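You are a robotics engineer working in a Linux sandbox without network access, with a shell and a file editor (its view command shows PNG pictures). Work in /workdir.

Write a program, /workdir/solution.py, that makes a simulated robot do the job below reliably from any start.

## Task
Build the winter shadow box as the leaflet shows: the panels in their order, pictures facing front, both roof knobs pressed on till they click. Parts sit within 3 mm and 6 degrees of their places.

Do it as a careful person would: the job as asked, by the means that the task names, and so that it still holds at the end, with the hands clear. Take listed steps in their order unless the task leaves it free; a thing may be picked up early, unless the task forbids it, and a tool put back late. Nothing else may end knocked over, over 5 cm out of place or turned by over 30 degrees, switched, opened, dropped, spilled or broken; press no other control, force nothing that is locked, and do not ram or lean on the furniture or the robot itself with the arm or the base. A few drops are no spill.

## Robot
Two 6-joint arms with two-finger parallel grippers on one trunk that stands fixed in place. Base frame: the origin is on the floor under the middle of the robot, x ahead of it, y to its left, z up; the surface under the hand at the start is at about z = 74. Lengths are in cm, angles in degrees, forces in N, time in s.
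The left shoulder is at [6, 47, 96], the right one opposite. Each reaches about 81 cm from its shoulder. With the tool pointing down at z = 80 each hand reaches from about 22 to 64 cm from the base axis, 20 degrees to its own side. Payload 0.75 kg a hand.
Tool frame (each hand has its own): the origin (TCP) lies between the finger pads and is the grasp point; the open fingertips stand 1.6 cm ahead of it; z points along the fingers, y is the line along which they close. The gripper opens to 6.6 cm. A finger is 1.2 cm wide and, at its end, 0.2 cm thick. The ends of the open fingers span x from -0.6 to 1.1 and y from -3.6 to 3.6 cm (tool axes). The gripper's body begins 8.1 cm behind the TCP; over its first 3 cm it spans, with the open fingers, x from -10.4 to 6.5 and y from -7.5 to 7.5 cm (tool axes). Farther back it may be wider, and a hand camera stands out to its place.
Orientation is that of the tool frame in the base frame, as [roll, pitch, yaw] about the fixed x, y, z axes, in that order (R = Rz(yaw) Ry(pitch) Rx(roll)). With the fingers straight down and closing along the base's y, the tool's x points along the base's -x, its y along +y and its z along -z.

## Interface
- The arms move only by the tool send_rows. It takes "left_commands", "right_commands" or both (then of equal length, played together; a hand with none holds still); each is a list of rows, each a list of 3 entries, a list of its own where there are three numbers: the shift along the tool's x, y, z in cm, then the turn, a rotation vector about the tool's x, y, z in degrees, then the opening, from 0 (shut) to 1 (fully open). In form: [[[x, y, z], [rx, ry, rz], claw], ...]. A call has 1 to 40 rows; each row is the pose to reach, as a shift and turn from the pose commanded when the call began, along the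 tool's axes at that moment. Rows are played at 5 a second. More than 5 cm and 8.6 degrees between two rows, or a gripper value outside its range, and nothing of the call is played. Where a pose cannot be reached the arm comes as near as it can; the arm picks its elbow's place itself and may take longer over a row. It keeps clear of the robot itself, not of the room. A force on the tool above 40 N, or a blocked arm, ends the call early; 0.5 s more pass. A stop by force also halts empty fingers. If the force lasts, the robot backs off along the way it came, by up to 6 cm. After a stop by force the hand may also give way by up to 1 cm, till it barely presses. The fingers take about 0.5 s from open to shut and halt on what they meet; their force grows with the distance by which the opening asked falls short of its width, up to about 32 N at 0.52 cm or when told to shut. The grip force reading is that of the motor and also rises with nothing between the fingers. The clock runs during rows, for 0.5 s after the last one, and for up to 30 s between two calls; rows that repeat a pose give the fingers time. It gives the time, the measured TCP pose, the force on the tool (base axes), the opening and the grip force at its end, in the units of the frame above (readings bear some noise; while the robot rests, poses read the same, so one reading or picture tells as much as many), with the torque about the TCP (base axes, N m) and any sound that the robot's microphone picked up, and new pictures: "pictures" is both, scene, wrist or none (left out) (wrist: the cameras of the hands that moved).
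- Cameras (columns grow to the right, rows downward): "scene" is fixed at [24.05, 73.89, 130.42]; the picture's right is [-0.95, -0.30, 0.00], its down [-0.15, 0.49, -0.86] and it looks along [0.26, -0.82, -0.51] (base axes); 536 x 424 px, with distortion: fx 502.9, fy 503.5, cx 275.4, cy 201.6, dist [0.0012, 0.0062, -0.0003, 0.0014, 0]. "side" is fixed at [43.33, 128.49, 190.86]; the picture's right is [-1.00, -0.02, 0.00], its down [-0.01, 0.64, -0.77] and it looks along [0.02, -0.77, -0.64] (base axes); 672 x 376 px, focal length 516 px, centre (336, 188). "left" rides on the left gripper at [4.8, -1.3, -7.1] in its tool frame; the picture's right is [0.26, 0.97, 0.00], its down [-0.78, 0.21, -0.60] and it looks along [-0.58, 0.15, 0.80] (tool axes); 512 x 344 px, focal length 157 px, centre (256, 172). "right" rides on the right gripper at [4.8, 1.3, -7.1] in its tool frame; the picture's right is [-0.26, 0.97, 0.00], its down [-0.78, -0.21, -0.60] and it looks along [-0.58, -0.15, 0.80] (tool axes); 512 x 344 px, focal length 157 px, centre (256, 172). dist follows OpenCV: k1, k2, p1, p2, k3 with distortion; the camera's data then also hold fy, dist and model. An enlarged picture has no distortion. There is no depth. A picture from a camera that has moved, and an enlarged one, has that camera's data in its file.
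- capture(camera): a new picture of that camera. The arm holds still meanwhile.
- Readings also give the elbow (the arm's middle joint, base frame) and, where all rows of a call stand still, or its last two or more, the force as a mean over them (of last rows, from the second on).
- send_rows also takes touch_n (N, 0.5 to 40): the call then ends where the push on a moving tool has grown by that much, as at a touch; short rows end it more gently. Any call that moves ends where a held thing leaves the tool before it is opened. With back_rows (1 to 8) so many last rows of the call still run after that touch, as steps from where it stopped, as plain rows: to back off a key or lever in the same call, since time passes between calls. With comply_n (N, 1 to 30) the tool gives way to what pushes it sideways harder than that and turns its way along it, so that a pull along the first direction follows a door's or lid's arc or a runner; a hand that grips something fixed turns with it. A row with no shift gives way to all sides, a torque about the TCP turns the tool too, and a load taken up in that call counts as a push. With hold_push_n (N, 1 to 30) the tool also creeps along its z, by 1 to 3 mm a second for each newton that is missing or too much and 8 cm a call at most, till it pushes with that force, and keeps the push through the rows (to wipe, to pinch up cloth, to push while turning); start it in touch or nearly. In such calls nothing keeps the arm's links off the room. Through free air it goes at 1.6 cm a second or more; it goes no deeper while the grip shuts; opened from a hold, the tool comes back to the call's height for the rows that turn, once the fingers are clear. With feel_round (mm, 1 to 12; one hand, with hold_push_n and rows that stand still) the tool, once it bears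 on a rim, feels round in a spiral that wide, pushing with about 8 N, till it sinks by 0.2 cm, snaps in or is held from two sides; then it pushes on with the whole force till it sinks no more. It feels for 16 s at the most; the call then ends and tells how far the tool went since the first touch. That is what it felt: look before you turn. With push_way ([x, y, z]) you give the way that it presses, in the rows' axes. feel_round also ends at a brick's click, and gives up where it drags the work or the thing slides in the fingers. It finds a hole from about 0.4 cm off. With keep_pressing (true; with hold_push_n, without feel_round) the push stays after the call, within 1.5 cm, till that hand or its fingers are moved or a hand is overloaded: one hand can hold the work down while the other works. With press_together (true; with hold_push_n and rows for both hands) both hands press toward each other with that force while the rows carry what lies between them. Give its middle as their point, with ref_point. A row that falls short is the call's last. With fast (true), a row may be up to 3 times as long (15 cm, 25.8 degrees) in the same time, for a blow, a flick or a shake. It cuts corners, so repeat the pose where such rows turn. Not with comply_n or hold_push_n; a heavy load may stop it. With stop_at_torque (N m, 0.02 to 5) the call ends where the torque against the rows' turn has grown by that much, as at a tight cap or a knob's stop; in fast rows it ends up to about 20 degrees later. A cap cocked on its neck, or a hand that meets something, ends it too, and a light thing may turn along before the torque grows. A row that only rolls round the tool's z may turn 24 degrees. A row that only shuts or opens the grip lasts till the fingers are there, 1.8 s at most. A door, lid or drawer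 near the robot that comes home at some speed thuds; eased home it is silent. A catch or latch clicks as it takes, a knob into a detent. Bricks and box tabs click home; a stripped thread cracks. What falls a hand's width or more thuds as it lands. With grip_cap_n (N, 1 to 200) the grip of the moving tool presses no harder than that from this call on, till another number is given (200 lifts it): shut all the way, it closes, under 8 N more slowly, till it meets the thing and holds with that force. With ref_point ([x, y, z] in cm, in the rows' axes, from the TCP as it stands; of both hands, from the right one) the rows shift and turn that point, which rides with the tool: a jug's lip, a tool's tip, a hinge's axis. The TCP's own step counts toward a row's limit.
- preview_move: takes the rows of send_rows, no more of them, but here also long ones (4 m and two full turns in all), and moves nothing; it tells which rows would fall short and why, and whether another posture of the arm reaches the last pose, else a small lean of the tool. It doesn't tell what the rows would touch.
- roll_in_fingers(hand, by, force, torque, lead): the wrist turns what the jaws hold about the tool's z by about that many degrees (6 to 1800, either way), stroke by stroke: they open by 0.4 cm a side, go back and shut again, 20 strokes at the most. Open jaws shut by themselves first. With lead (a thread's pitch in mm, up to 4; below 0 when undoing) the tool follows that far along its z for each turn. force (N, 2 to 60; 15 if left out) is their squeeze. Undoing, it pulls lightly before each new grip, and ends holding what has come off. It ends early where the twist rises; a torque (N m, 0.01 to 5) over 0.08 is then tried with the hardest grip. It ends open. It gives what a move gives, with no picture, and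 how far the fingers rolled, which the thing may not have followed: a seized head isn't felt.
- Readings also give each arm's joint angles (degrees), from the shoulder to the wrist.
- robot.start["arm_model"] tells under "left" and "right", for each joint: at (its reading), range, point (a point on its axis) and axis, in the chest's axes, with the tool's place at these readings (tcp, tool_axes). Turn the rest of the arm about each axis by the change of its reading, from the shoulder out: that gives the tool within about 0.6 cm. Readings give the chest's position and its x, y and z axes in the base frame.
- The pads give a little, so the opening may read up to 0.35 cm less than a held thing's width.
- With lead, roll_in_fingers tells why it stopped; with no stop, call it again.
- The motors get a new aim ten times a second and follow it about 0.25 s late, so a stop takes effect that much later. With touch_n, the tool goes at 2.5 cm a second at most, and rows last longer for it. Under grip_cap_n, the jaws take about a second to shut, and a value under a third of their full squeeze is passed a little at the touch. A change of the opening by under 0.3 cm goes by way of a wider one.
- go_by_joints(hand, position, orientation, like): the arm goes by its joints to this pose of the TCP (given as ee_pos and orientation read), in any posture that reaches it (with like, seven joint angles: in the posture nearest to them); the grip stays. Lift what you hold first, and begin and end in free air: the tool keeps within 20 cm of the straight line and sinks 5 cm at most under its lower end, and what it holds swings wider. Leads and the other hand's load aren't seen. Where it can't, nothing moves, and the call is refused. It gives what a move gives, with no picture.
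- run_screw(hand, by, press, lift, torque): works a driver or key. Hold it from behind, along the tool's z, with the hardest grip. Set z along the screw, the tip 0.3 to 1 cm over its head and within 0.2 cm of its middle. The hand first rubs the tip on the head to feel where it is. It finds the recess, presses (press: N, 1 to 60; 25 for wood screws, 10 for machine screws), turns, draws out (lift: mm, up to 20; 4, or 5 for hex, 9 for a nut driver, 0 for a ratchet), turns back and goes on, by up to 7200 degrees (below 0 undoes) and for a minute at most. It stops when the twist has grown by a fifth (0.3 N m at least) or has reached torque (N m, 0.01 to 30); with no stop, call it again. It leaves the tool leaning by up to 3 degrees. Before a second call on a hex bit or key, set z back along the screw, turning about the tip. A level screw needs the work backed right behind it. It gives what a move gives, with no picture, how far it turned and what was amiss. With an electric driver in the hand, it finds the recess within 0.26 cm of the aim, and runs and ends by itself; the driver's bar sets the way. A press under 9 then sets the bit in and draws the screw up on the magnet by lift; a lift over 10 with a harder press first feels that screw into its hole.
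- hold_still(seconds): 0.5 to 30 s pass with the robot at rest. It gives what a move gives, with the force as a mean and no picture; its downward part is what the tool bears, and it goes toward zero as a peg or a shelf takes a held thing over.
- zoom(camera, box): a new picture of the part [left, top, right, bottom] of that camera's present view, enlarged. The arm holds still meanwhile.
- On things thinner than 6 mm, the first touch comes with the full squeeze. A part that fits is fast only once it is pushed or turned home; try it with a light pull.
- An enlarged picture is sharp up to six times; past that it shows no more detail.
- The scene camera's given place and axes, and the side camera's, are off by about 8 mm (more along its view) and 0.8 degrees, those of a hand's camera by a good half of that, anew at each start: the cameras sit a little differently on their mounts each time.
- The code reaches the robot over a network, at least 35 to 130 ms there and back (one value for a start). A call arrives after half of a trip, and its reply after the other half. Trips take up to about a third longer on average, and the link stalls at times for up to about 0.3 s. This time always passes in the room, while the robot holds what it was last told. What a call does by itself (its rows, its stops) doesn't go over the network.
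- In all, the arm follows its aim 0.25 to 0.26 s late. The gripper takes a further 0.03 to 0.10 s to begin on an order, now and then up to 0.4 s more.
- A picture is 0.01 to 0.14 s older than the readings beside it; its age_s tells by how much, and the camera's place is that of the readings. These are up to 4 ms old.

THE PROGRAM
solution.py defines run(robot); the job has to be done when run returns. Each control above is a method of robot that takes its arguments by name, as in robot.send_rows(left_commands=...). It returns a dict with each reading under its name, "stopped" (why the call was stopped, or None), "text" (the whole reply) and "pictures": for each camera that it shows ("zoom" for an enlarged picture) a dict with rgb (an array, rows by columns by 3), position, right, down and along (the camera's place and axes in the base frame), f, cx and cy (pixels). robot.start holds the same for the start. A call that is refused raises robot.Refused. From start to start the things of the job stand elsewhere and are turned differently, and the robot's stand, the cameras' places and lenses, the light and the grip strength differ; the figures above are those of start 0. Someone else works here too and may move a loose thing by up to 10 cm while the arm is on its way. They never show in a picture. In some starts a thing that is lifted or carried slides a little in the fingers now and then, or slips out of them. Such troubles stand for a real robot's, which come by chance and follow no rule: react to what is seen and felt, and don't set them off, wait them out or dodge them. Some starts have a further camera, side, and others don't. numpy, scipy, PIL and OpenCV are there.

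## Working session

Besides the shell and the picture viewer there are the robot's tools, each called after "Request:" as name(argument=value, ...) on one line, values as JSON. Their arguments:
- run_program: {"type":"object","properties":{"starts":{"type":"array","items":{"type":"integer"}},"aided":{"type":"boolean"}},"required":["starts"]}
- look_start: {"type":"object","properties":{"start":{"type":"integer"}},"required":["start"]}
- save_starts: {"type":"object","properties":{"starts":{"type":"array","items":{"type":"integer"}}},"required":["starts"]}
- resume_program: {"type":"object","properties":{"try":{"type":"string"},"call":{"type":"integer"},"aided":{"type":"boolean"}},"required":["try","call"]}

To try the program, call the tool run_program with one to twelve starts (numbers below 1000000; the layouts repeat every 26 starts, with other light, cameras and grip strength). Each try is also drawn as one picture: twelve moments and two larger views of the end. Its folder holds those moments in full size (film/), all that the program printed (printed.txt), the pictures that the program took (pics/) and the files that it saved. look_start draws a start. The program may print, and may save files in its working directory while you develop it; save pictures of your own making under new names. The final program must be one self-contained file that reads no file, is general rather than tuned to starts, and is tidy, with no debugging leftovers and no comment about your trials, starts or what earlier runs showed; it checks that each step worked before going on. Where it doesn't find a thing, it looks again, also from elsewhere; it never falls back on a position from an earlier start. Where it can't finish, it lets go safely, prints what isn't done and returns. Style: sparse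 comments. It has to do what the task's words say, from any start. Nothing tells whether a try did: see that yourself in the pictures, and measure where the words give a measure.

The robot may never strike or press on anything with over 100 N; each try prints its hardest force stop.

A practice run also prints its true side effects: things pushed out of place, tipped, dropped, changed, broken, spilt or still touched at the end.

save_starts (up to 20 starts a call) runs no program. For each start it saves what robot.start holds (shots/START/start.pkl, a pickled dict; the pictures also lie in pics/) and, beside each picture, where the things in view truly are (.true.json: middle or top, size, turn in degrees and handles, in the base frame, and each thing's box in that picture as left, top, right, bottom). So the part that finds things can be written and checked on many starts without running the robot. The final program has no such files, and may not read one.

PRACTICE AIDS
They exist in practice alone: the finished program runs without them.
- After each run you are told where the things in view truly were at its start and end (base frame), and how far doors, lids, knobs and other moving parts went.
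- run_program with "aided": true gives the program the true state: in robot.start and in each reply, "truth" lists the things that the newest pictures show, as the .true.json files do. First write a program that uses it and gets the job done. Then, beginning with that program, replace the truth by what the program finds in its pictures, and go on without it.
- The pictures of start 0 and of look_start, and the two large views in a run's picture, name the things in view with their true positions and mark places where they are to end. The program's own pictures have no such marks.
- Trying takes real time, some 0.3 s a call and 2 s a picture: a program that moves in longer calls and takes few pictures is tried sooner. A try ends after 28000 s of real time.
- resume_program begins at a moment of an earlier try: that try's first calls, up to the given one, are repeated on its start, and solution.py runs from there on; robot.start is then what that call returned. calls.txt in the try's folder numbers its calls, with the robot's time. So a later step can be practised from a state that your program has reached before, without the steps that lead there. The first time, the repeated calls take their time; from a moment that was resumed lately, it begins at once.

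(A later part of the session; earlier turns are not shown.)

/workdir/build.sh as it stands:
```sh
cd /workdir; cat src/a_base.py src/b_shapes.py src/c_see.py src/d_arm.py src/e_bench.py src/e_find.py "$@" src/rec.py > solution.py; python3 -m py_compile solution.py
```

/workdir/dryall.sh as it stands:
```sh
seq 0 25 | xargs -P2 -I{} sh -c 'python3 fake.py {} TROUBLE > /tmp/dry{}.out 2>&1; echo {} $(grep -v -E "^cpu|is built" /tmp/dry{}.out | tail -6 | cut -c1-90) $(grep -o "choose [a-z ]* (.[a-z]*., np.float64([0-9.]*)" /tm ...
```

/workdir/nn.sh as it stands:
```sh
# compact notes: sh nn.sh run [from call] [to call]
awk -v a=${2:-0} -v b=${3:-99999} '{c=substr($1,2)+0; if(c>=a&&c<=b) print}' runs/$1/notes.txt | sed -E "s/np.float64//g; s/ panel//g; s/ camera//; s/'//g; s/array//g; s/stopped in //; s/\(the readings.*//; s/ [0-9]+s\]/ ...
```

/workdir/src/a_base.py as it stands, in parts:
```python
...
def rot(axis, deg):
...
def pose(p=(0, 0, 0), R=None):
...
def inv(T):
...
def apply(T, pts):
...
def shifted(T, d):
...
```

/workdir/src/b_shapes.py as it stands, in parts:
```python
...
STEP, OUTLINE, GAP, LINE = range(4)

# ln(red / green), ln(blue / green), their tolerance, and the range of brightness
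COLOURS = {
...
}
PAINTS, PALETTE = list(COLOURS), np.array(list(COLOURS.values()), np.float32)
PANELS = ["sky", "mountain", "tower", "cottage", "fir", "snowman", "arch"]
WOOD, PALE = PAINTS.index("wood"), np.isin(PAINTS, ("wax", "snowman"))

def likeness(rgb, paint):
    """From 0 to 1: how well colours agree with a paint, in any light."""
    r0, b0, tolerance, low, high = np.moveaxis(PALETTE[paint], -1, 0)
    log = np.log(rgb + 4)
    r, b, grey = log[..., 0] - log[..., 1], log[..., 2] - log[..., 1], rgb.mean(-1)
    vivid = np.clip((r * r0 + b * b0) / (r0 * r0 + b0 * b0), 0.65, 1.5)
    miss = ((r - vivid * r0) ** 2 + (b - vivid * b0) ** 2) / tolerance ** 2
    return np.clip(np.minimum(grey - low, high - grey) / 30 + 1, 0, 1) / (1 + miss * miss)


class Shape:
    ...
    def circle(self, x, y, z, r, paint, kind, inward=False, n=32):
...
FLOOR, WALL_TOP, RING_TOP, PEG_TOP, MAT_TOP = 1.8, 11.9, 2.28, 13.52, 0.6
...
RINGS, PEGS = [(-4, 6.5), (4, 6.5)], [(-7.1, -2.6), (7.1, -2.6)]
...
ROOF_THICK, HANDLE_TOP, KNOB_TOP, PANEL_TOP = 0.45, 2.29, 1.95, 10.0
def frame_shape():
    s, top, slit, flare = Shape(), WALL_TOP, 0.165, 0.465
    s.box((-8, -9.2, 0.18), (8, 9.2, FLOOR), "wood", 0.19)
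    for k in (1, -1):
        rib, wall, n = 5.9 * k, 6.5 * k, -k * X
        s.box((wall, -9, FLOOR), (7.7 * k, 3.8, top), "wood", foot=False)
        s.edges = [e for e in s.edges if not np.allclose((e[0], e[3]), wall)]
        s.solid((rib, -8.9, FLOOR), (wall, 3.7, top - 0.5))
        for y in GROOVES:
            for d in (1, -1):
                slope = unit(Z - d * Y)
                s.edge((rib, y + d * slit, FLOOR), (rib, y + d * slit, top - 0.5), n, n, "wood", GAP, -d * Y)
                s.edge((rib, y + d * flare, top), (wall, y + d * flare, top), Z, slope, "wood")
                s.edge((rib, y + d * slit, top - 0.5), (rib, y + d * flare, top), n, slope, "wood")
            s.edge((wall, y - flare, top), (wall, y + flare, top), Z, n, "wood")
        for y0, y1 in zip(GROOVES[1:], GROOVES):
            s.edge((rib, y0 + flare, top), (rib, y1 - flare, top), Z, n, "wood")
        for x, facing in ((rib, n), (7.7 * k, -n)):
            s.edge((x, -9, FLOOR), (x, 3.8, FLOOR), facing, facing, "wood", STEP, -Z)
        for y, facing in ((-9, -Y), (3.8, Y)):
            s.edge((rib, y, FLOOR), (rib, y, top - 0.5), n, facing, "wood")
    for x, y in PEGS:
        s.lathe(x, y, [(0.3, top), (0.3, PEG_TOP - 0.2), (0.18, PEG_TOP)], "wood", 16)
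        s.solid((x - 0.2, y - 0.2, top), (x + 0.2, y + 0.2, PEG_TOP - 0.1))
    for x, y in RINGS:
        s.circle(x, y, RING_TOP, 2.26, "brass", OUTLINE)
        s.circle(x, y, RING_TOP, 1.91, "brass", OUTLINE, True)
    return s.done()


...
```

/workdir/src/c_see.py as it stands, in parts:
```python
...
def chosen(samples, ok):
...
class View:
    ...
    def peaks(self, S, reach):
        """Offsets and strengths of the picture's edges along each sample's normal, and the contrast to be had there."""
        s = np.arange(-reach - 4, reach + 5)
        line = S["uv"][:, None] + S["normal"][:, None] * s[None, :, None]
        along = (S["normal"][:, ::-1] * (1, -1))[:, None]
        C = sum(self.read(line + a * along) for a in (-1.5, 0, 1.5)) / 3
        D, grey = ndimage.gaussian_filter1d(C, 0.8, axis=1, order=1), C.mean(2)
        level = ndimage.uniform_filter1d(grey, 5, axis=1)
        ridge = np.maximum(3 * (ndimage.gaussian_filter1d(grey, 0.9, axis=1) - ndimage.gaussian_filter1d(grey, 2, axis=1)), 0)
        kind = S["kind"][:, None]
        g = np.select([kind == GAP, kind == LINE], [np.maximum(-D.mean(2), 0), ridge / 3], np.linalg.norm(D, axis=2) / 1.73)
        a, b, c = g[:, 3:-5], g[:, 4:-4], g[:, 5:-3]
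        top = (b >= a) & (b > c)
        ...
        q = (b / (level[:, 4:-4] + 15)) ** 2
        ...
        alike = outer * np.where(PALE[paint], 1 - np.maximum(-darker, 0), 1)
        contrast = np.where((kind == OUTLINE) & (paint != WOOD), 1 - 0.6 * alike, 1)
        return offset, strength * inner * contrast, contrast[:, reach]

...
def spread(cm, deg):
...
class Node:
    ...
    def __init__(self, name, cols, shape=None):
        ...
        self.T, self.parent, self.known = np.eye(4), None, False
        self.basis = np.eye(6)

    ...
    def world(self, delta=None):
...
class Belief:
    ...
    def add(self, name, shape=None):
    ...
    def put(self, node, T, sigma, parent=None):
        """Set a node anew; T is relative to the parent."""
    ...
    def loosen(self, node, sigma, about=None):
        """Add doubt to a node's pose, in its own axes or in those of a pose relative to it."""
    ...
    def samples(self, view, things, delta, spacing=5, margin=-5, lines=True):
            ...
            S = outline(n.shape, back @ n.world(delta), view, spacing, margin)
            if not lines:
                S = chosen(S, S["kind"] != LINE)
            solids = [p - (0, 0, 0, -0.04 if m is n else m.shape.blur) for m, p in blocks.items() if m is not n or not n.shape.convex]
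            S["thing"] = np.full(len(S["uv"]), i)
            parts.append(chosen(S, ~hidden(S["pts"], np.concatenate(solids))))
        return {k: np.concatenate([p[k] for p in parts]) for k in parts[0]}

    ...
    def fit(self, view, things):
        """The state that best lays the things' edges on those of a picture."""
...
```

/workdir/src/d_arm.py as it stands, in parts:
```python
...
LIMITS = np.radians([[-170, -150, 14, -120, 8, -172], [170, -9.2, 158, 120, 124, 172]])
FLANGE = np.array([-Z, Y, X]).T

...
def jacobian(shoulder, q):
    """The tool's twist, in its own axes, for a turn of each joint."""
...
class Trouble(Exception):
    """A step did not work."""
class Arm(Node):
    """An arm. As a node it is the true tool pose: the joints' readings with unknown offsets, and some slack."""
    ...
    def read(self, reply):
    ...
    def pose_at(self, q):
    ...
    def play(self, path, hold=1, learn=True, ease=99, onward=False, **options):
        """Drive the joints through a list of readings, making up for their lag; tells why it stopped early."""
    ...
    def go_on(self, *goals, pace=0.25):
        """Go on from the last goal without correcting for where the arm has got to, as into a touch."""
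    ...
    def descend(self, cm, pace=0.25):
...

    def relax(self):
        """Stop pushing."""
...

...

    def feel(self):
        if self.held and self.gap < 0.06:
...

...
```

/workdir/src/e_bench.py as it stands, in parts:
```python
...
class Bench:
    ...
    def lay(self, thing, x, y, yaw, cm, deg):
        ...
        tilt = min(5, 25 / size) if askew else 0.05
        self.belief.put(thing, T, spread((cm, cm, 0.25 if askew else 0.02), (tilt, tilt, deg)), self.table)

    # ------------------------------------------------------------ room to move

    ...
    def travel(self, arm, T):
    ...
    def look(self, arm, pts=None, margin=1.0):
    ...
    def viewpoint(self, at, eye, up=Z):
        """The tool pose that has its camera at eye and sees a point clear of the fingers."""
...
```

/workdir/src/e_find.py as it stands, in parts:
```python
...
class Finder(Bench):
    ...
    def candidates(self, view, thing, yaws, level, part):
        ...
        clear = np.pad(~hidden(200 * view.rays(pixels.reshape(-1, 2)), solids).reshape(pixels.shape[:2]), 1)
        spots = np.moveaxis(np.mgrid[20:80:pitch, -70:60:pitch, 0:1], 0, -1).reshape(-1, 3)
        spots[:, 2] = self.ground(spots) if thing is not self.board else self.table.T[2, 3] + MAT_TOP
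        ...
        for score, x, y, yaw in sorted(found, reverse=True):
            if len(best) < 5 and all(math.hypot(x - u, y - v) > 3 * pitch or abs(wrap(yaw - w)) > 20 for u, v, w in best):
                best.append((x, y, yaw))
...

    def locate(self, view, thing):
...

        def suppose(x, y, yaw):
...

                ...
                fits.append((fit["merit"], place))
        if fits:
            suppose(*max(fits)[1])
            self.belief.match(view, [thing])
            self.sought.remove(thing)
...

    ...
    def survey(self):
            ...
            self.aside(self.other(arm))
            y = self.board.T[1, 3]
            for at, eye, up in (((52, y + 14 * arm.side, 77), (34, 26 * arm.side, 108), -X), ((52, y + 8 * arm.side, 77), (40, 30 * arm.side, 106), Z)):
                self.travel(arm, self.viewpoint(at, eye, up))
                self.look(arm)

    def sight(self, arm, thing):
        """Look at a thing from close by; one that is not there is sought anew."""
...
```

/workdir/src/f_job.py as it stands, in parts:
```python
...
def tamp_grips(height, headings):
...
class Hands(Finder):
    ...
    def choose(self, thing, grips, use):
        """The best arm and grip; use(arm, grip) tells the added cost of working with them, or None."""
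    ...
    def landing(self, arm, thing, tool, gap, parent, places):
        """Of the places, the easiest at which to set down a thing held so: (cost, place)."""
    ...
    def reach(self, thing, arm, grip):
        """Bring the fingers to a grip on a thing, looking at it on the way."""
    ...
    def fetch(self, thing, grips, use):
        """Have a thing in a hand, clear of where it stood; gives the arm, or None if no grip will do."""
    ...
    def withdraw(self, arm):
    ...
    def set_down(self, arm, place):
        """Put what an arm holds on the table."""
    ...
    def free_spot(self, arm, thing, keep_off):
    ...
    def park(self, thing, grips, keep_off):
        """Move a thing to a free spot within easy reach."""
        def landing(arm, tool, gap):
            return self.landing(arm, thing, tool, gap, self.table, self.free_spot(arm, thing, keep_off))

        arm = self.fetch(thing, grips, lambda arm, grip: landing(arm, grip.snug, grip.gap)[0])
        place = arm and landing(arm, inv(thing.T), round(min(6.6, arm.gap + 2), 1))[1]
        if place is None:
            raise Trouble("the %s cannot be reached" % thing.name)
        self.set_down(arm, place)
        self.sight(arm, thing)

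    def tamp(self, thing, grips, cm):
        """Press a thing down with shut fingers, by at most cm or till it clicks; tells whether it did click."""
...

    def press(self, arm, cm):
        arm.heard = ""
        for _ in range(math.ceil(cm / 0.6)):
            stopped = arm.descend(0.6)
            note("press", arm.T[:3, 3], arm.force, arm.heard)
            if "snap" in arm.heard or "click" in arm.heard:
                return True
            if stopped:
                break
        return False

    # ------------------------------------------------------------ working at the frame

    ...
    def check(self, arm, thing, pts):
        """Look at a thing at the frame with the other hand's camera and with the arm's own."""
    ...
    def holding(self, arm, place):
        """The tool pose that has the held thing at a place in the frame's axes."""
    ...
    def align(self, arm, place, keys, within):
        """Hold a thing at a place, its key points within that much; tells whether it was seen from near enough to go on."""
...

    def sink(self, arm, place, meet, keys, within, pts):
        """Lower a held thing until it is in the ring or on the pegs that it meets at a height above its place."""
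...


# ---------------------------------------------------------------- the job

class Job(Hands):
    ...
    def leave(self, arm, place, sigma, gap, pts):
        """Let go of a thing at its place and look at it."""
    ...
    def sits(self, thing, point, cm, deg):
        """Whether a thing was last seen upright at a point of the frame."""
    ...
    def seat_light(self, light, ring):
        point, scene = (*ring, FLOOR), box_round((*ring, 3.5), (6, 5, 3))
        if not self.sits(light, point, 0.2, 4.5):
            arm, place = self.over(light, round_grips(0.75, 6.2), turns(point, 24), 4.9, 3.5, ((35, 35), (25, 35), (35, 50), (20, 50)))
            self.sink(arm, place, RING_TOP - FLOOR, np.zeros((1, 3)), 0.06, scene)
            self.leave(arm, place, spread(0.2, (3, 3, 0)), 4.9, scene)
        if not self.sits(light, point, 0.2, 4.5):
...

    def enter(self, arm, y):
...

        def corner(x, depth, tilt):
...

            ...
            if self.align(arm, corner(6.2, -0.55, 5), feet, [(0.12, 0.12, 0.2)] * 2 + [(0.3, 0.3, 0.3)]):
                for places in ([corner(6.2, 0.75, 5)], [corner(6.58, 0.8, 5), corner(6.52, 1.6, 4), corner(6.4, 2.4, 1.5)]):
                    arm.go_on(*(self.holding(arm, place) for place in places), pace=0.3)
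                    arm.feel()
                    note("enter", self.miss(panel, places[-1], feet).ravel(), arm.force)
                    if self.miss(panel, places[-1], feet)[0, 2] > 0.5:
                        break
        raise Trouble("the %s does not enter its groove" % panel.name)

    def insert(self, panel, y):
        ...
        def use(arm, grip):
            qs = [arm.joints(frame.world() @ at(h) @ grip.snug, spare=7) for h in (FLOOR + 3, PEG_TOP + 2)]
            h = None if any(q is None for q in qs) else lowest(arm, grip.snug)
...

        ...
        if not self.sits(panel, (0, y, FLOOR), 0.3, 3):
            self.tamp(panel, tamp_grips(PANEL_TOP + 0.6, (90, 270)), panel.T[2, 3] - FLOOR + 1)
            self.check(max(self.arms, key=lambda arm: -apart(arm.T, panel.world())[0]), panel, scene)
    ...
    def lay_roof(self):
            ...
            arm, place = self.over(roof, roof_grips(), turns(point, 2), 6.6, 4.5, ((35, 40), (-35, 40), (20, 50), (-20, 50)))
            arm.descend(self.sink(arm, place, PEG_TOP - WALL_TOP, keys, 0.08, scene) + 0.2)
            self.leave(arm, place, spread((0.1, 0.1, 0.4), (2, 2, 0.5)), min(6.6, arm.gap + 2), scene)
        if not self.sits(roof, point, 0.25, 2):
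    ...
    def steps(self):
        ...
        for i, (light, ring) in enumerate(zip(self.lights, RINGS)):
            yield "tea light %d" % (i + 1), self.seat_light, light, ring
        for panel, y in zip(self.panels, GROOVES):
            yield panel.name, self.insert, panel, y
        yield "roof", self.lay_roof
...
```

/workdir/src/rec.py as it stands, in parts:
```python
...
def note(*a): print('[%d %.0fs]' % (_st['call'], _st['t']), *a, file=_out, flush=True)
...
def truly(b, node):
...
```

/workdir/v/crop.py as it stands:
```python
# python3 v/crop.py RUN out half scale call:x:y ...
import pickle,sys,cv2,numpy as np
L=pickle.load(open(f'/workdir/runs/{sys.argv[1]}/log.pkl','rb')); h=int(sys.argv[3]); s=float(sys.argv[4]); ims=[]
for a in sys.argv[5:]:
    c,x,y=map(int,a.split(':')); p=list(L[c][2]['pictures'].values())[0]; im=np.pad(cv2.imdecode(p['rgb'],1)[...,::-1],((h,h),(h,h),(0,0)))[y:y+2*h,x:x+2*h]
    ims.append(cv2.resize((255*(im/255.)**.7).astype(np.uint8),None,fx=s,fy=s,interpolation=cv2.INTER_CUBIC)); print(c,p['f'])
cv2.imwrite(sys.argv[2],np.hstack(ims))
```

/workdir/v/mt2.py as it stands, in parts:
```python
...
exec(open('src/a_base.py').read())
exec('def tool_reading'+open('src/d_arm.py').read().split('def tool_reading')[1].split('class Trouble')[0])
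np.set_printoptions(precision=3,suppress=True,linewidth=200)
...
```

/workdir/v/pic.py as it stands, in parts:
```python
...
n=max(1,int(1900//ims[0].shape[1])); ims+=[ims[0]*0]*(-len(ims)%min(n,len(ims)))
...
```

View /workdir/v/m.png

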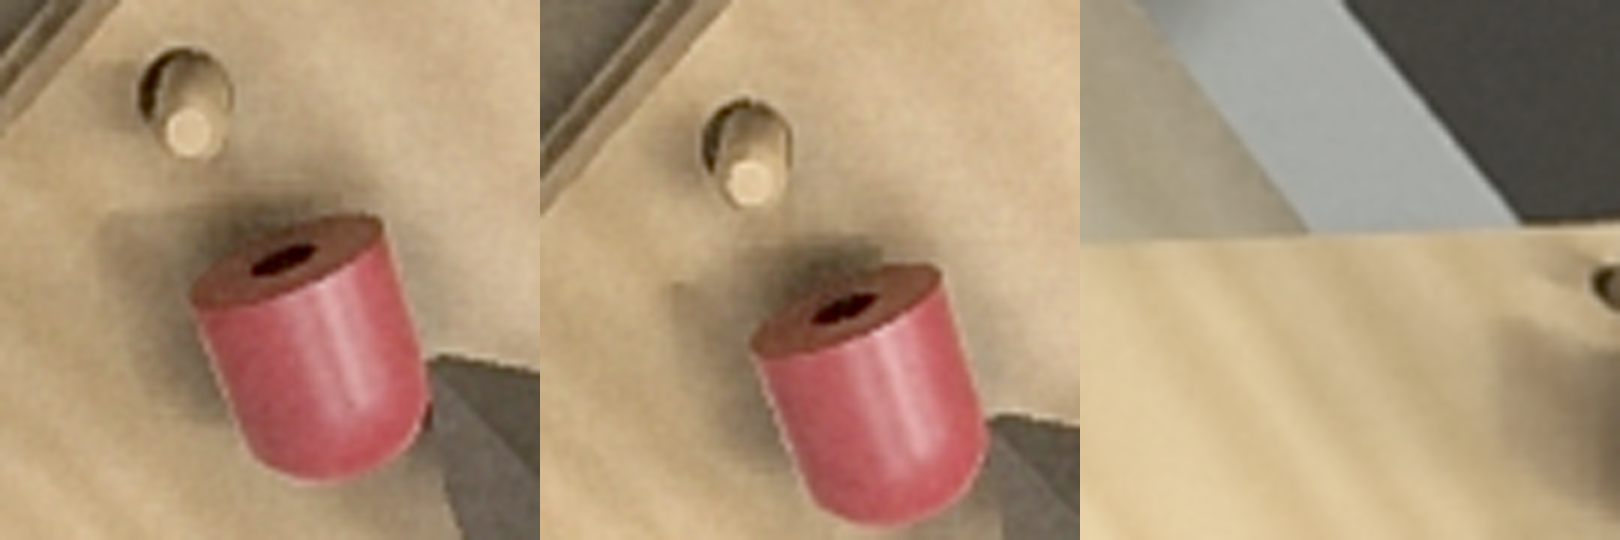

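```bash
cd /workdir && for s in 11 15 16 21 52; do echo == $s; W=200 sh nn.sh 014_start$s | awk '/choose tea/{n=0} / sunk /{n++; if(n<=2) print; next} / sink /{if(n>=1&&n<=2) print}' | head -8 | cut -c1-110; done; W=150 sh nn.sh 014_start16 494 582 | grep -v " look"; W=150 sh nn.sh 014_start15 681 758 | grep -v " look"
```

```text
== 11
 120 sunk .02 .08 .56 -8.3 -11.3 10.5 
 122 sink -.18 .3 .55 | 36.2 5. 78.1 106 T 35.8 5.4 78.1 18.0 3 | 29.4 .8 80.8 -89 T 29.2 1.1 80.7 -89.0 0 
 128 sunk -.23 .15 .62 -3.3 -3. 9.1 
 130 sink -.45 .32 .63 | 36.2 5.1 78.1 106 T 35.8 5.4 78.1 17.0 4 | 29.3 .6 80.8 -90 T 29.1 1.0 80.7 -90.0 0 
 394 sunk 0. -.01 .15 -7.1 -10.7 8.9 
 396 sink -.01 -0. .31 | 35. .7 77.8 124 T 34.7 1.2 77.7 35.0 1 | 27.9 -2. 80.8 -101 T 27.6 -1.6 80.7 -101.0 0
 404 sunk -.24 .28 .75 1. 0. 14.2 
 406 sink -.58 .24 .57 | 35.4 .9 78.1 124 T 35.1 1.3 78.1 35.0 2 | 27.9 -2.2 80.8 -101 T 27.7 -1.9 80.7 -101.0
== 15
 73 sunk .07 .04 .37 2. -2.9 10.3 
 75 sink .07 .1 .34 | 37.9 3.5 77.9 -60 T 37.9 3.9 77.7 -42.0 3 | 31.3 -.4 80.8 -90 T 31.5 -.1 80.7 -90.0 0 
 81 sunk .01 .06 .35 -2.1 2.4 10.8 
 83 sink .04 .17 .37 | 38. 3.5 77.9 -60 T 37.9 3.9 77.7 -42.0 3 | 31.3 -.4 80.8 -90 T 31.5 -.1 80.7 -90.0 0 
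 378 sunk .1 .02 .45 -5. 9.2 10.3 
 380 sink .14 .05 .45 | 37.7 -4.3 78.1 -59 T 38.0 -4.0 78.0 -135.0 1 | 31.1 -.3 80.9 -89 T 31.4 .0 80.7 -89.0 
 392 sunk .11 .03 .44 -4.9 6.1 9.4 
 394 sink .16 .05 .49 | 37.7 -4.3 78.1 -59 T 38.0 -4.0 78.1 -136.0 1 | 31.1 -.3 80.9 -89 T 31.4 .0 80.7 -89.0 
== 16
 76 sunk .18 .08 .38 -2.9 5. 13.3 
 78 sink -.02 .04 .3 | 37.6 4.3 77.8 -45 T 37.1 4.1 77.6 -162.0 1 | 31. .2 80.7 -89 T 30.8 .0 80.7 -89.0 0 
 84 sunk .08 -.02 .39 -2.1 5.9 13.3 
 86 sink .06 .07 .28 | 37.5 4.4 77.8 -44 T 37.0 4.3 77.6 -162.0 0 | 30.9 .3 80.7 -88 T 30.7 .1 80.7 -88.0 0 
 136 sunk .16 -.06 .24 -2.3 4. 5.7 
 138 sink -.35 .09 .49 | 37.6 -2.6 78. -162 T 37.2 -3.1 77.7 -42.0 0 | 30.8 .6 80.7 -87 T 30.5 .4 80.7 -86.0 0
 150 sunk .31 .23 1.06 -6.1 13.1 20.9 
 152 sink .67 .31 .6 | 37.8 -3.3 78.1 -162 T 37.5 -3.5 78.1 -41.0 2 | 30.7 .8 80.7 -86 T 30.4 .5 80.7 -85.0 0 
== 21
 122 sunk -.14 .21 .57 -3. -4.3 6.7 
 124 sink -.31 .23 .63 | 36.5 4.4 78.3 104 T 37.0 4.0 78.1 -115.0 3 | 29.6 .2 80.9 -91 T 30.3 -.2 80.7 -91.0 0
 135 sunk -.19 .22 .64 -2.4 -5.2 4.9 
 137 sink -.26 .27 .55 | 36.4 4.3 78.2 103 T 37.0 3.9 78.1 -116.0 4 | 29.6 .2 80.9 -91 T 30.3 -.2 80.7 -91.0 0
== 52
 85 sunk .07 .09 .28 1.1 -.2 8.3 
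 87 sink -.04 -.02 .59 | 36. 4.9 78.2 165 T 36.1 4.7 77.7 74.0 2 | 29.6 .8 80.8 -90 T 29.6 .7 80.7 -90.0 0 
 99 sunk 0. .04 .53 .5 4.7 14.1 
 101 sink .12 -0. .39 | 36. 4.9 78. 165 T 36.1 4.8 77.6 74.0 1 | 29.6 .9 80.8 -89 T 29.6 .8 80.7 -89.0 0 
 494 placed mountain -.01 .01 .03 -.06 .05 -0. | 31.2 2.1 80.6 -79 T 30.8 2.1 80.8 -79.0 0 | 30.2 1.9 80.7 -79 T 29.8 1.8 80.7 -79.0 0 
 494 CHECKPOINT
 494 choose tower left 23.2 -6.53 -.53 8.93 .54 .45 -.71 40 -18. -13. 22. -36. 45. -130. 
 504 reach tower -.01 -.05 -.09 
 505 gap .68 24.05 -7.11 -.48 32.9
 506 rise 5.6 -.15 0. 4.38 -1.8 -.8 -6.6 .14
 507 rise 5.6 -.1 .06 5.32 28.5 -9.9 -2.9 .14
 508 snug .14 -.56 -.22 -.59 -.7 3.44 -.55 
 509 watch 40 30 25
 512 feet -.68 .09 3.36 -.68 .05 3.49 -5.3 .02 8.18 | 29.4 2.5 94.2 -79 T 28.9 2.2 94.4 -79.0 1 
 514 align 0 -.88 .09 2.81 -.83 .05 1.82 -.08 -.16 2.35 -> -.17 .37 .1 -.17 .53 .07 -.14 .41 .09 
 516 feet -.14 .59 .53 -.18 .81 1.52 -5.29 .01 8.12 | 30.1 2.4 91.7 -78 T 29.6 2.1 92.0 -78.0 5 
 518 align 0 -.34 .59 -.02 -.33 .81 -.15 -.24 .66 -.07 -> -.15 .16 -.11 -.15 .17 -.11 -.15 .15 -.11 
 520 feet -.08 .31 .36 -.12 .36 1.45 -5.29 .01 8.08 | 29.8 2.3 91.6 -79 T 29.3 2.0 91.9 -79.0 5 
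 525 align 1 -.28 .31 -.19 -.27 .36 -.21 -.26 .32 -.2 -> -.05 .05 .05 -.05 .01 .07 -.07 -.03 .06 
 526 enter .15 -0. .03 .15 -.06 .06 .13 -.04 .04 .7 -2.3 5.9 
 527 enter .22 -.08 .46 .22 -.04 .63 .09 .03 .54 -8.5 13. 6.1 
 529 feet .61 .2 -2.34 .5 .05 -.66 -5.36 .01 8.08 | 29.8 1.7 89.2 -79 T 29.3 1.3 89.7 -79.0 8 
 532 align 0 .41 .2 -2.89 .35 .05 -2.33 -.06 .29 -2.66 -> .03 -.09 -.01 .03 -.11 -.06 .07 -.1 -.03 
 534 feet -.16 .08 .51 -.17 .36 .77 -5.3 .01 8.06 | 29.7 2. 91.4 -78 T 29.2 1.7 91.6 -77.0 1 
 543 align 3 -.36 .08 -.04 -.32 .36 -.9 .34 .13 -.43 -> -.05 -.05 -.02 -.04 -.06 -.03 -.03 -.06 -.02 
 544 enter .13 -.02 .09 .12 -.08 .16 .07 -.05 .12 .2 -2.4 5.6 
 545 enter .07 -.12 .38 .07 -.04 .53 -.05 .01 .45 -8.4 12.7 5.4 
 547 feet .86 .29 -2.5 .73 .04 -.65 -5.5 .02 8.13 | 29.8 1.5 89.1 -79 T 29.3 1.3 89.7 -78.0 8 
 550 align 0 .66 .29 -3.05 .57 .04 -2.32 .05 .33 -2.75 -> -.11 -.03 -.04 -.11 .02 -.11 -.05 .02 -.07 
 552 feet -.59 -.02 .54 -.61 .54 .96 -5.25 .01 8.04 | 29.7 2.3 91.5 -77 T 29.3 2.0 91.7 -76.0 2 
 555 align 0 -.79 -.02 -.01 -.76 .54 -.7 -.22 .14 -.32 -> .05 -.04 .03 .04 -.06 .08 0. -.04 .05 
 556 enter .07 0. .12 .07 -.07 .13 .06 -.03 .12 .6 -1.6 4.5 
 557 enter -.12 .1 .27 -.12 .15 .34 -.18 .16 .3 -7.4 12.3 4.4 
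 559 feet 1.03 .35 -2.22 .84 .29 -.03 -5.3 .01 7.94 | 30. 1.5 89.6 -80 T 29.6 1.2 89.9 -79.0 10 
 562 align 0 .83 .35 -2.77 .69 .29 -1.69 -.08 .37 -2.34 -> -.35 -0. -.04 -.33 .01 -.19 -.23 .01 -.11 
 562 TROUBLE the tower does not enter its groove
 563 rise 1.5 -.12 .16 1.29 .5 -.5 -8. .14
 564 watch 40 30 25
 566 feet .08 .12 3.64 .03 .38 4.81 -5.3 .02 8.01 | 29.8 2. 95. -78 T 29.3 1.6 95.3 -78.0 6 
 568 align 0 -.12 .12 3.09 -.12 .38 3.15 -.16 .18 3.11 -> -.06 -.03 -.01 -.05 .07 -.07 -0. .06 -.04 
 570 feet .03 .17 .52 -.02 .31 1.59 -5.31 .02 7.94 | 29.8 2. 91.8 -79 T 29.4 1.7 92.0 -78.0 5 
 572 align 0 -.17 .17 -.03 -.17 .31 -.07 -.13 .25 -.05 -> -.11 -.03 -.05 -.11 .05 -.05 -.11 .04 -.05 
 573 enter .09 -.08 .05 .09 -.18 .04 .11 -.1 .05 -.3 .6 4.4 
 574 enter -.23 -.11 -.11 -.23 -.07 -.18 -.18 -.01 -.14 -7.4 9.5 .6 
 576 feet -.26 .08 -2.68 -.27 .04 -2.4 -5.31 .02 8.01 | 29.7 2. 88.2 -80 T 29.2 1.6 88.5 -79.0 2 
 577 down 5.4 -.06 -.11 .07 -1.6 2.2 7.3 
 582 placed tower -.01 .01 .03 -.14 .07 -.02 | 29.7 1.6 80.7 -80 T 29.2 1.5 80.8 -79.0 0 | 30.5 1.7 80.7 -80 T 30.0 1.6 80.7 -79.0 0 
 582 CHECKPOINT
 582 choose cottage right .4 2.76 -0. 10.12 -.57 0. -.82 0 11. -36. 61. 37. 63. 83. 
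 681 placed snowman 0. -0. .03 -.15 .01 .04 | 25.3 -.5 80.8 -89 T 25.3 -.2 80.8 -89.0 0 | 31.5 -.5 80.8 -90 T 31.5 -.1 80.7 -89.0 0 
 681 CHECKPOINT
 681 choose arch left 8.8 -6.74 -.31 8.81 .72 .26 -.64 20 -16. -21. 41. -54. 53. -101. 
 688 reach arch .05 -.02 .02 
 689 gap .59 -23.07 6.94 3.51 32.9
 690 rise 5.6 -.62 -.23 3.1 -3.3 0. -7.3 .21
 691 rise 5.6 -.28 -.08 4.63 -4.8 .3 -7.3 .2
 692 rise 5.6 -.08 -.12 5.92 29.9 -8.1 -2.7 .2
 693 snug .2 -.13 -.11 -.32 -.57 .92 .02 
 694 watch 40 30 25
 697 feet -.35 -.07 3.49 -.35 -.08 3.91 -5.1 .01 8.34 | 23.4 -0. 94.6 -89 T 23.3 .3 94.6 -89.0 2 
 699 align 0 -.55 -.07 2.94 -.5 -.08 2.24 .02 -.3 2.62 -> -.13 .22 .09 -.13 .26 .13 -.16 .08 .1 
 701 feet .17 .49 .59 .11 .53 1.77 -5.09 .01 8.39 | 24. -.2 92. -89 T 23.9 .1 92.2 -89.0 5 
 703 align 0 -.03 .49 .04 -.04 .53 .11 -.09 .33 .07 -> -.09 .06 -.06 -.08 .05 -.11 -.04 .02 -.08 
 704 enter .18 .14 .23 .17 .09 .31 .11 .03 .26 .6 -3.3 5.6 
 705 enter -.13 .24 .27 -.13 .33 .36 -.2 .21 .31 -5.9 13.1 4. 
 707 feet 1.26 .46 -2. 1.08 .47 .14 -5.22 0. 8.27 | 24.1 -.9 89.9 -89 T 24.0 -.6 90.0 -89.0 10 
 710 align 0 1.06 .46 -2.55 .93 .47 -1.52 .19 .44 -2.14 -> -.04 .08 -.01 -.04 .07 -.04 -.02 .07 -.03 
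 712 feet .33 .44 .42 .26 .56 1.7 -5.17 .01 8.39 | 24. -.3 91.9 -89 T 23.9 .0 92.1 -88.0 6 
 716 align 1 .13 .44 -.13 .11 .56 .04 -.01 .4 -.06 -> -.02 .03 .04 -.03 .03 .1 -.08 .02 .06 
 717 enter .1 -.08 .01 .1 -.12 -.06 .15 -.08 -.02 2.4 -2.2 5. 
 718 enter -.16 -.23 -.23 -.16 -.26 -.3 -.11 -.17 -.27 -5.9 10.3 -.2 
 720 feet -.03 .05 -2.49 -.03 .01 -2.21 -5.18 0. 8.35 | 23.7 -.4 88.5 -90 T 23.6 -.1 88.6 -89.0 2 
 721 down 3.90 .06 -.25 -0. -1.3 -2.6 4.6 
 726 placed arch -.03 -.02 .02 -.04 .02 0. | 23.6 -.7 80.8 -89 T 23.5 -.4 80.8 -89.0 0 | 31.6 -.6 80.8 -89 T 31.5 -.2 80.7 -89.0 0 
 726 CHECKPOINT
 726 choose roof right .8 -.69 0. 2.51 .17 -0. -.98 0 1. -39. 76. 6. 41. 165. 
 735 reach roof .14 .03 -.01 
 736 gap 1.51 13.22 -.07 .66 33.0
 737 rise 2.6 -.79 -.02 1.21 -2.8 .6 -8.5 1.51
 738 rise 2.6 -.58 -.02 1.99 -4. .5 -9.1 1.51
 739 rise 2.6 -.57 -.04 2.71 4.3 -.5 -7.1 1.51
 740 watch 35 40 25
 743 sink .65 .91 4.29 .65 .93 4.47 | 29.9 -1.2 91.4 91 T 29.7 -.7 91.4 91.0 1 | 31.6 -.5 80.8 -89 T 31.5 -.2 80.7 -89.0 0 
 745 align 0 .65 .91 2.31 .65 .93 2.49 -> .1 .09 .2 .1 .11 .13 
 747 sink .09 .14 2.09 .1 .21 1.96 | 29.2 -.7 89. 91 T 29.0 -.2 89.0 91.0 0 | 31.6 -.6 80.8 -89 T 31.5 -.2 80.7 -89.0 0 
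 749 align 0 .09 .14 .11 .1 .21 -.02 -> -.04 -.02 -.1 -.04 -.03 -.14 
 750 sunk -.12 -.02 1.09 -.12 0. 1.21 .4 3.3 4.7 
 752 sink .14 .16 1.04 .14 .18 1.1 | 29.2 -.7 88.1 91 T 29.0 -.3 88.1 91.0 1 | 31.6 -.5 80.8 -89 T 31.5 -.2 80.7 -89.0 0 
 758 placed roof -.06 -.07 .05 -.06 .26 -.12 | 29.1 -.7 87.1 91 T 29.0 -.3 87.0 91.0 0 | 31.6 -.6 80.8 -89 T 31.5 -.2 80.7 -89.0 0 
 758 CHECKPOINT
 758 choose knob right 2.2 .04 -0. 2.39 -.28 0. -.96 0 16. -33. 65. 6. 71. -164. 
```

```bash
cd /workdir
python3 - <<'E'
def sub(p,*pairs):
    s=open(p).read()
    for a,b in pairs:
        assert s.count(a)==1,(p,a,s.count(a)); s=s.replace(a,b)
    open(p,'w').write(s)
open('/workdir/v/sub.py','w').write('''def sub(p,*pairs):
    p='/workdir/src/'+p+'.py'; s=open(p).read()
    for a,b in pairs:
        assert s.count(a)==1,(p,a,s.count(a)); s=s.replace(a,b)
    open(p,'w').write(s)
''')
s=open('src/b_shapes.py').read()
a=s.index('# ln(red'); b=s.index('PAINTS, PALETTE')
s=s[:a]+'''# ln(red / green), ln(blue / green), the tolerance of each, and the range of brightness
COLOURS = {
    "wood": (0.21, -0.38, 0.16, 0.16, 25, 300), "brass": (0.22, -0.75, 0.3, 0.5, 25, 300), "mat": (0.0, 0.01, 0.16, 0.16, 10, 190),
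    "finger": (0.05, -0.05, 0.4, 0.4, 0, 105), "wax": (0.05, -0.09, 0.13, 0.15, 70, 300), "flame": (0.3, -0.75, 0.22, 0.28, 55, 300),
    "knob": (0.85, -0.08, 0.2, 0.42, 20, 300), "sky": (-0.28, 0.45, 0.14, 0.14, 10, 190), "mountain": (0.25, 0.29, 0.13, 0.13, 10, 210),
    "tower": (-0.5, -0.06, 0.14, 0.14, 10, 210), "cottage": (0.85, -0.02, 0.2, 0.2, 10, 210), "fir": (-0.33, -0.33, 0.14, 0.14, 10, 190),
    "snowman": (0.05, -0.08, 0.12, 0.12, 70, 300), "arch": (0.24, -0.72, 0.13, 0.13, 30, 300),
}
'''+s[b:]
open('src/b_shapes.py','w').write(s)
sub('src/b_shapes.py',
 ('WOOD, PALE = PAINTS.index("wood"), np.isin(PAINTS, ("wax", "snowman"))','TAWNY, PALE = np.isin(PAINTS, ("wood", "brass")), np.isin(PAINTS, ("wax", "snowman"))'),
 ('r0, b0, tolerance, low, high','r0, b0, dr, db, low, high'),
 ('((r - vivid * r0) ** 2 + (b - vivid * b0) ** 2) / tolerance ** 2','((r - vivid * r0) / dr) ** 2 + ((b - vivid * b0) / db) ** 2'),
 ('(0.18, PEG_TOP)], "wood", 16)','(0.17, PEG_TOP)], "wood", 16)\n        s.circle(x, y, PEG_TOP, 0.17, "wood", STEP, n=8)'),
 ('2.26, "brass", OUTLINE)','2.26, "brass", STEP)'),('1.91, "brass", OUTLINE, True)','1.91, "brass", STEP, True)'))
sub('src/c_see.py',
 ('(paint != WOOD)','~TAWNY[paint]'),
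 ('self.basis = np.eye(6)','self.basis, self.buried = np.eye(6), 0.0'),
 ('''            if not lines:
                S = chosen(S, S["kind"] != LINE)
''','''            if not lines:
                S = chosen(S, S["kind"] != LINE)
            if n.buried:
                S = chosen(S, apply(inv(back @ n.world(delta)), S["pts"])[:, 2] > n.buried)
'''))
sub('src/d_arm.py',
 ('FLANGE = np','GIVE = 1 / np.repeat([10500, 2500], 3)  # of each joint, in radians per N cm\nFLANGE = np'),
 ('''    def relax(self):''','''    def bear(self, T, newtons):
        """Aim at a pose, and past it in such a way that the tool pushes straight down if it is held there."""
        q = self.line([T], 99, self.goal)[-1]
        q = q - newtons * GIVE * (T[2, :3] @ jacobian(self.shoulder, q)[:3])
        return self.play(list(np.linspace(self.goal, q, 4)[1:]), learn=False, onward=True)

    def relax(self):'''))
sub('src/e_bench.py',
 ('''        self.belief.put(thing, T, spread((cm, cm, 0.25 if askew else 0.02), (tilt, tilt, deg)), self.table)
''','''        self.belief.put(thing, T, spread((cm, cm, 0.25 if askew else 0.02), (tilt, tilt, deg)), self.table)
        thing.buried = 0.0
'''))
sub('src/e_find.py',
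 ('np.mgrid[20:80:pitch,','np.mgrid[20:73 if thing is self.frame else 80:pitch,'),
 ('len(best) < 5 and','len(best) < 6 and'),
 ('''        if fits:
            suppose(*max(fits)[1])
''','''        if fits and thing is self.frame:
            # The walls look alike from both ends; the picture must tell on which the rings lie.
            x, y, yaw = max(fits)[1]
            other = (*apply(pose((x, y, 0), rot(Z, yaw)), (0, 2 * PEGS[0][1], 0))[:2], yaw + 180)
            suppose(*other)
            fits = [max(fits), ((self.belief.fit(view, [thing]) or {"merit": 0})["merit"], other)]
            note("    ends", fits)
            fits *= int(abs(fits[0][0] - fits[1][0]) > 20)
        if fits:
            suppose(*max(fits)[1])
'''),
 ('''            y = self.board.T[1, 3]
''','''            y = np.clip(self.board.T[1, 3], -6, 6)
'''),
 ('''                self.travel(arm, self.viewpoint(at, eye, up))
                self.look(arm)
''','''                with contextlib.suppress(Trouble):
                    self.travel(arm, self.viewpoint(at, eye, up))
                    self.look(arm)
'''))
s=open('src/f_job.py').read()
a=s.index('    def tamp(self'); b=s.index('    # ------------------------------------------------------------ working at the frame')
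s=s[:a]+'''    def tamp(self, thing, grips, cm, newtons):
        """Press a thing down with shut fingers; tells whether it clicked."""
        choice = self.choose(thing, grips, lambda arm, grip: 0)
        if not choice:
            raise Trouble("the %s cannot be pressed down" % thing.name)
        self.reach(thing, *choice)
        arm = choice[0]
        arm.heard = ""
        self.press(arm, cm, newtons)
        self.withdraw(arm)
        self.belief.loosen(thing, spread((0.05, 0.02, 0.7), 1))
        return arm.clicked()

    def press(self, arm, cm, newtons):
        """Go straight down by at most cm, or to a click, pushing up to that hard where it does not give."""
        line, floor, push = arm.pose_at(arm.goal), arm.T[2, 3] - cm, 0
        while push <= newtons and arm.T[2, 3] > floor and not arm.clicked():
            height = arm.T[2, 3]
            stopped = arm.bear(pose((*line[:2, 3], height - 0.35), line[:3, :3]), push)
            note("press", push, arm.T[:3, 3] - line[:3, 3], arm.force, arm.heard)
            if stopped or np.linalg.norm((arm.T - line)[:2, 3]) > 0.8:
                break
            push += 3 * (arm.T[2, 3] > height - 0.15)
        arm.relax()
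        arm.feel()

'''+s[b:]
a=s.index('    def sink(self'); b=s.index('# ---------------------------------------------------------------- the job')
s=s[:a]+'''    def sink(self, arm, place, meet, keys, within, pts, newtons):
        """Lower a held thing until it is in the ring or on the pegs that it meets at a height above its place."""
        arm.heard = ""
        for _ in range(10):
            self.check(arm, arm.held, pts)
            miss = self.miss(arm.held, place, keys)
            note("sink", miss.ravel(), truly(self, arm.held), truly(self, self.frame))
            if miss[:, 2].max() < 0.55 * meet and np.abs(miss[:, :2]).max() < 0.3:
                return
            if self.align(arm, shifted(place, (0, 0, meet + 0.35)), keys, (within, within, 0.15)):
                arm.descend(0.65)
                note("sunk", self.miss(arm.held, place, keys).ravel(), arm.force)
                self.press(arm, self.miss(arm.held, place, keys)[:, 2].max() - 0.1, newtons)
                if arm.clicked():
                    return
        raise Trouble("the %s does not go down into its place" % arm.held.name)


'''+s[b:]
open('src/f_job.py','w').write(s)
sub('src/d_arm.py',('''    def feel(self):''','''    def clicked(self):
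        """Whether the last thing heard was a catch taking."""
        return max(self.heard.rfind("snap"), self.heard.rfind("click")) > self.heard.rfind("pop")

    def feel(self):'''))
sub('src/f_job.py',
 ('''        if not self.sits(light, point, 0.2, 4.5):
            arm, place''','''        if not self.sits(light, point, 0.2, 5):
            arm, place'''),
 ('''            self.sink(arm, place, RING_TOP - FLOOR, np.zeros((1, 3)), 0.06, scene)
''','''            light.buried = 0.5  # its foot is easily taken for the ring's rim
            self.sink(arm, place, RING_TOP - FLOOR, np.zeros((1, 3)), 0.05, scene, 0)
'''),
 ('''        if not self.sits(light, point, 0.2, 4.5):
            raise''','''        if not self.sits(light, point, 0.2, 5):
            raise'''),
 ('''                for places in ([corner(6.2, 0.75, 5)], [corner(6.58, 0.8, 5), corner(6.52, 1.6, 4), corner(6.4, 2.4, 1.5)]):
                    arm.go_on(*(self.holding(arm, place) for place in places), pace=0.3)
                    arm.feel()
                    note("enter", self.miss(panel, places[-1], feet).ravel(), arm.force)
                    if self.miss(panel, places[-1], feet)[0, 2] > 0.5:
                        break
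''','''                arm.go_on(self.holding(arm, corner(6.2, 0.7, 5)), pace=0.3)
                miss = self.miss(panel, corner(6.2, 0.7, 5), feet)
                note("enter", miss.ravel(), arm.force)
                if miss[0, 2] < 0.5:
                    drift = np.clip(miss[:2].mean(0), -0.25, 0.25) * (1, 0.7, 0)
                    way = corner(6.64, 0.72, 5), corner(6.58, 1.6, 4), corner(6.4, 2.4, 1.5)
                    arm.go_on(*(self.holding(arm, shifted(place, -drift)) for place in way), pace=0.3)
                    note("enter", self.miss(panel, way[-1], feet).ravel(), arm.force)
                arm.feel()
'''),
 ('''spare=7) for h in (FLOOR + 3, PEG_TOP + 2)]''','''spare=3) for h in (FLOOR + 3, PEG_TOP + 2)]'''),
 ('panel.T[2, 3] - FLOOR + 1)','panel.T[2, 3] - FLOOR + 1, 9)'),
 ('''            arm.descend(self.sink(arm, place, PEG_TOP - WALL_TOP, keys, 0.08, scene) + 0.2)
''','''            self.sink(arm, place, PEG_TOP - WALL_TOP, keys, 0.08, scene, 3)
'''),
 ('''            arm.heard = ""
            left = self.sink(arm, place, PEG_TOP - point[2], np.zeros((1, 3)), 0.05, scene)
            if "snap" in arm.heard and "pop" not in arm.heard or self.press(arm, left + 2):
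                self.clicked.add(knob)
            arm.heard = ""
            self.leave(arm, place, spread((0.1, 0.1, 0.3), (2, 2, 0)), 3.5, scene)
            if "pop" in arm.heard:
                self.clicked.discard(knob)
        if knob not in self.clicked and self.tamp(knob, tamp_grips(KNOB_TOP + 0.6, range(0, 360, 30)), 5.5):
''','''            self.sink(arm, place, PEG_TOP - point[2], np.zeros((1, 3)), 0.04, scene, 9)
            self.press(arm, 1.5, 21)
            if arm.clicked():
                self.clicked.add(knob)
            self.leave(arm, place, spread((0.1, 0.1, 0.3), (2, 2, 0)), 3.5, scene)
            if not arm.clicked():
                self.clicked.discard(knob)
        if knob not in self.clicked and self.tamp(knob, tamp_grips(KNOB_TOP + 0.6, range(0, 360, 30)), 2.5, 24):
'''),
 ('''self.seat_light, light, ring
''','''self.seat_light, light, ring
            yield "the frame's place", self.place_frame
'''))
E
grep -n "Trouble(\"the %s cannot be reached" src/f_job.py
```

```text
228:            raise Trouble("the %s cannot be reached" % thing.name)
514:                raise Trouble("the %s cannot be reached" % panel.name)
```

```bash
cd /workdir && python3 - <<'E'
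exec(open('v/sub.py').read())
sub('f_job',('''        def landing(arm, tool, gap):
            return self.landing(arm, thing, tool, gap, self.table, self.free_spot(arm, thing, keep_off))

        arm = self.fetch(thing, grips, lambda arm, grip: landing(arm, grip.snug, grip.gap)[0])
        place = arm and landing(arm, inv(thing.T), round(min(6.6, arm.gap + 2), 1))[1]
        if place is None:
            raise Trouble("the %s cannot be reached" % thing.name)
        self.set_down(arm, place)
        self.sight(arm, thing)
''','''        def landing(arm, tool, gap, up=0):
            return self.landing(arm, thing, tool, gap, self.table, [shifted(T, up * Z) for T in self.free_spot(arm, thing, keep_off)])

        arm = self.fetch(thing, grips, lambda arm, grip: landing(arm, grip.snug, grip.gap)[0])
        for up in (0, 0.4, 0.8) if arm else ():
            place = landing(arm, inv(thing.T), round(min(6.6, arm.gap + 2), 1), up)[1]
            if place is not None:
                self.set_down(arm, place)
                return self.sight(arm, thing)
        raise Trouble("the %s cannot be reached" % thing.name)
'''))
E
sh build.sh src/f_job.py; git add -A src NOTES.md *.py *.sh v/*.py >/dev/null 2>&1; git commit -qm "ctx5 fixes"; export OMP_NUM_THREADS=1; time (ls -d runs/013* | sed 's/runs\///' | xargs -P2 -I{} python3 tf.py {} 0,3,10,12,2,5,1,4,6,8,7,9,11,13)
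```

```text
013_start10 views [ 45.96 -19.73  76.49] cpu 11 boar 0.3; fram 0.3; roof 0.5; sky  0.4; moun 0.3; towe 0.3; cott 0.3; fir  0.2; snow 0.5; arch 0.2; tea  0.4; tea  0.3; knob 0.4; knob 0.4
013_start11 views [ 45.67 -26.63  76.51] cpu 16 boar 0.6; fram 0.7; roof 0.9; sky  0.6; moun 0.7; towe 0.8; cott 0.7; fir  0.5; snow 0.8; arch 0.7; tea  0.5; tea  0.4; knob 0.6; knob 0.6
013_start15 views [ 50.68 -27.25  76.46] cpu 12 fram 0.5; roof 1.2; sky  0.6; moun 1.0; towe 0.9; cott 0.9; fir  0.5; snow 1.0; arch 0.8; tea  0.5; tea  0.9; knob 0.9; knob 0.8
013_start23 views [ 51.41 -22.02  76.68] cpu 30 boar 0.8; fram 0.5; roof 0.9; sky  0.6; moun 0.9; towe 0.7; cott 0.8; fir  0.5; snow 0.9; arch 0.7; tea  0.5; tea  0.7; knob 0.8; knob 0.8
013_start24 views [ 45.62 -32.47  76.68] cpu 35 boar 0.6; fram 0.4; roof 1.0; sky  0.6; moun 0.8; towe 0.8; cott 0.7; fir  0.5; snow 0.9; arch 0.7; tea  0.5; tea  0.8; knob 0.6; knob 0.7
013_start42 views [ 50.04 -24.8   76.53] cpu 15 boar 0.4; fram 0.6; roof 1.5; sky  0.6; moun 1.0; towe 0.8; cott 0.9; fir  0.4; snow 1.0; arch 0.4; tea  1.3; tea  1.3; knob 1.3; knob 1.0
013_start5 views [ 41.41 -42.26  76.64] cpu 15 boar 2.2; fram 2.0; roof 3.9; sky  1.3; moun 3.0; towe 1.8; cott 2.9; fir  1.3; snow 2.9; arch 1.8; tea  0.4; tea  2.3; knob 3.0; knob 3.3
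013_start8 views [ 45.82 -19.99  76.56] cpu 36 boar 0.3; fram 0.3; roof 0.3; sky  0.4; moun 0.2; towe 0.5; cott 0.2; fir  0.4; snow 0.2; arch 0.4; tea  0.5; tea  0.5; knob 0.1; knob 0.2bash: git: command not found

real	1m43.349s
user	2m59.224s
sys	0m1.514s
```

```bash
cd /workdir && export OMP_NUM_THREADS=1; time sh dryall.sh
```

```text
0 7.5;1 7.4;2 7.5;3 7.7;4 7.5;5 15.8;6 8.4;7 7.5;8 7.5;9 7.6;10 8.0;11 8.4;12 11.4;13 7.5;14 9.7;15 14.2;16 13.7;17 7.4;18 7.5;19 7.6;20 7.5;21 7.5;22 7.6;23 11.8;24 8.2;25 8.7;
real	1m20.504s
user	2m35.290s
sys	0m1.565s
```

```bash
cd /workdir && mkdir -p bak && cp -r src bak/src_015
```

```text
(no output)
```

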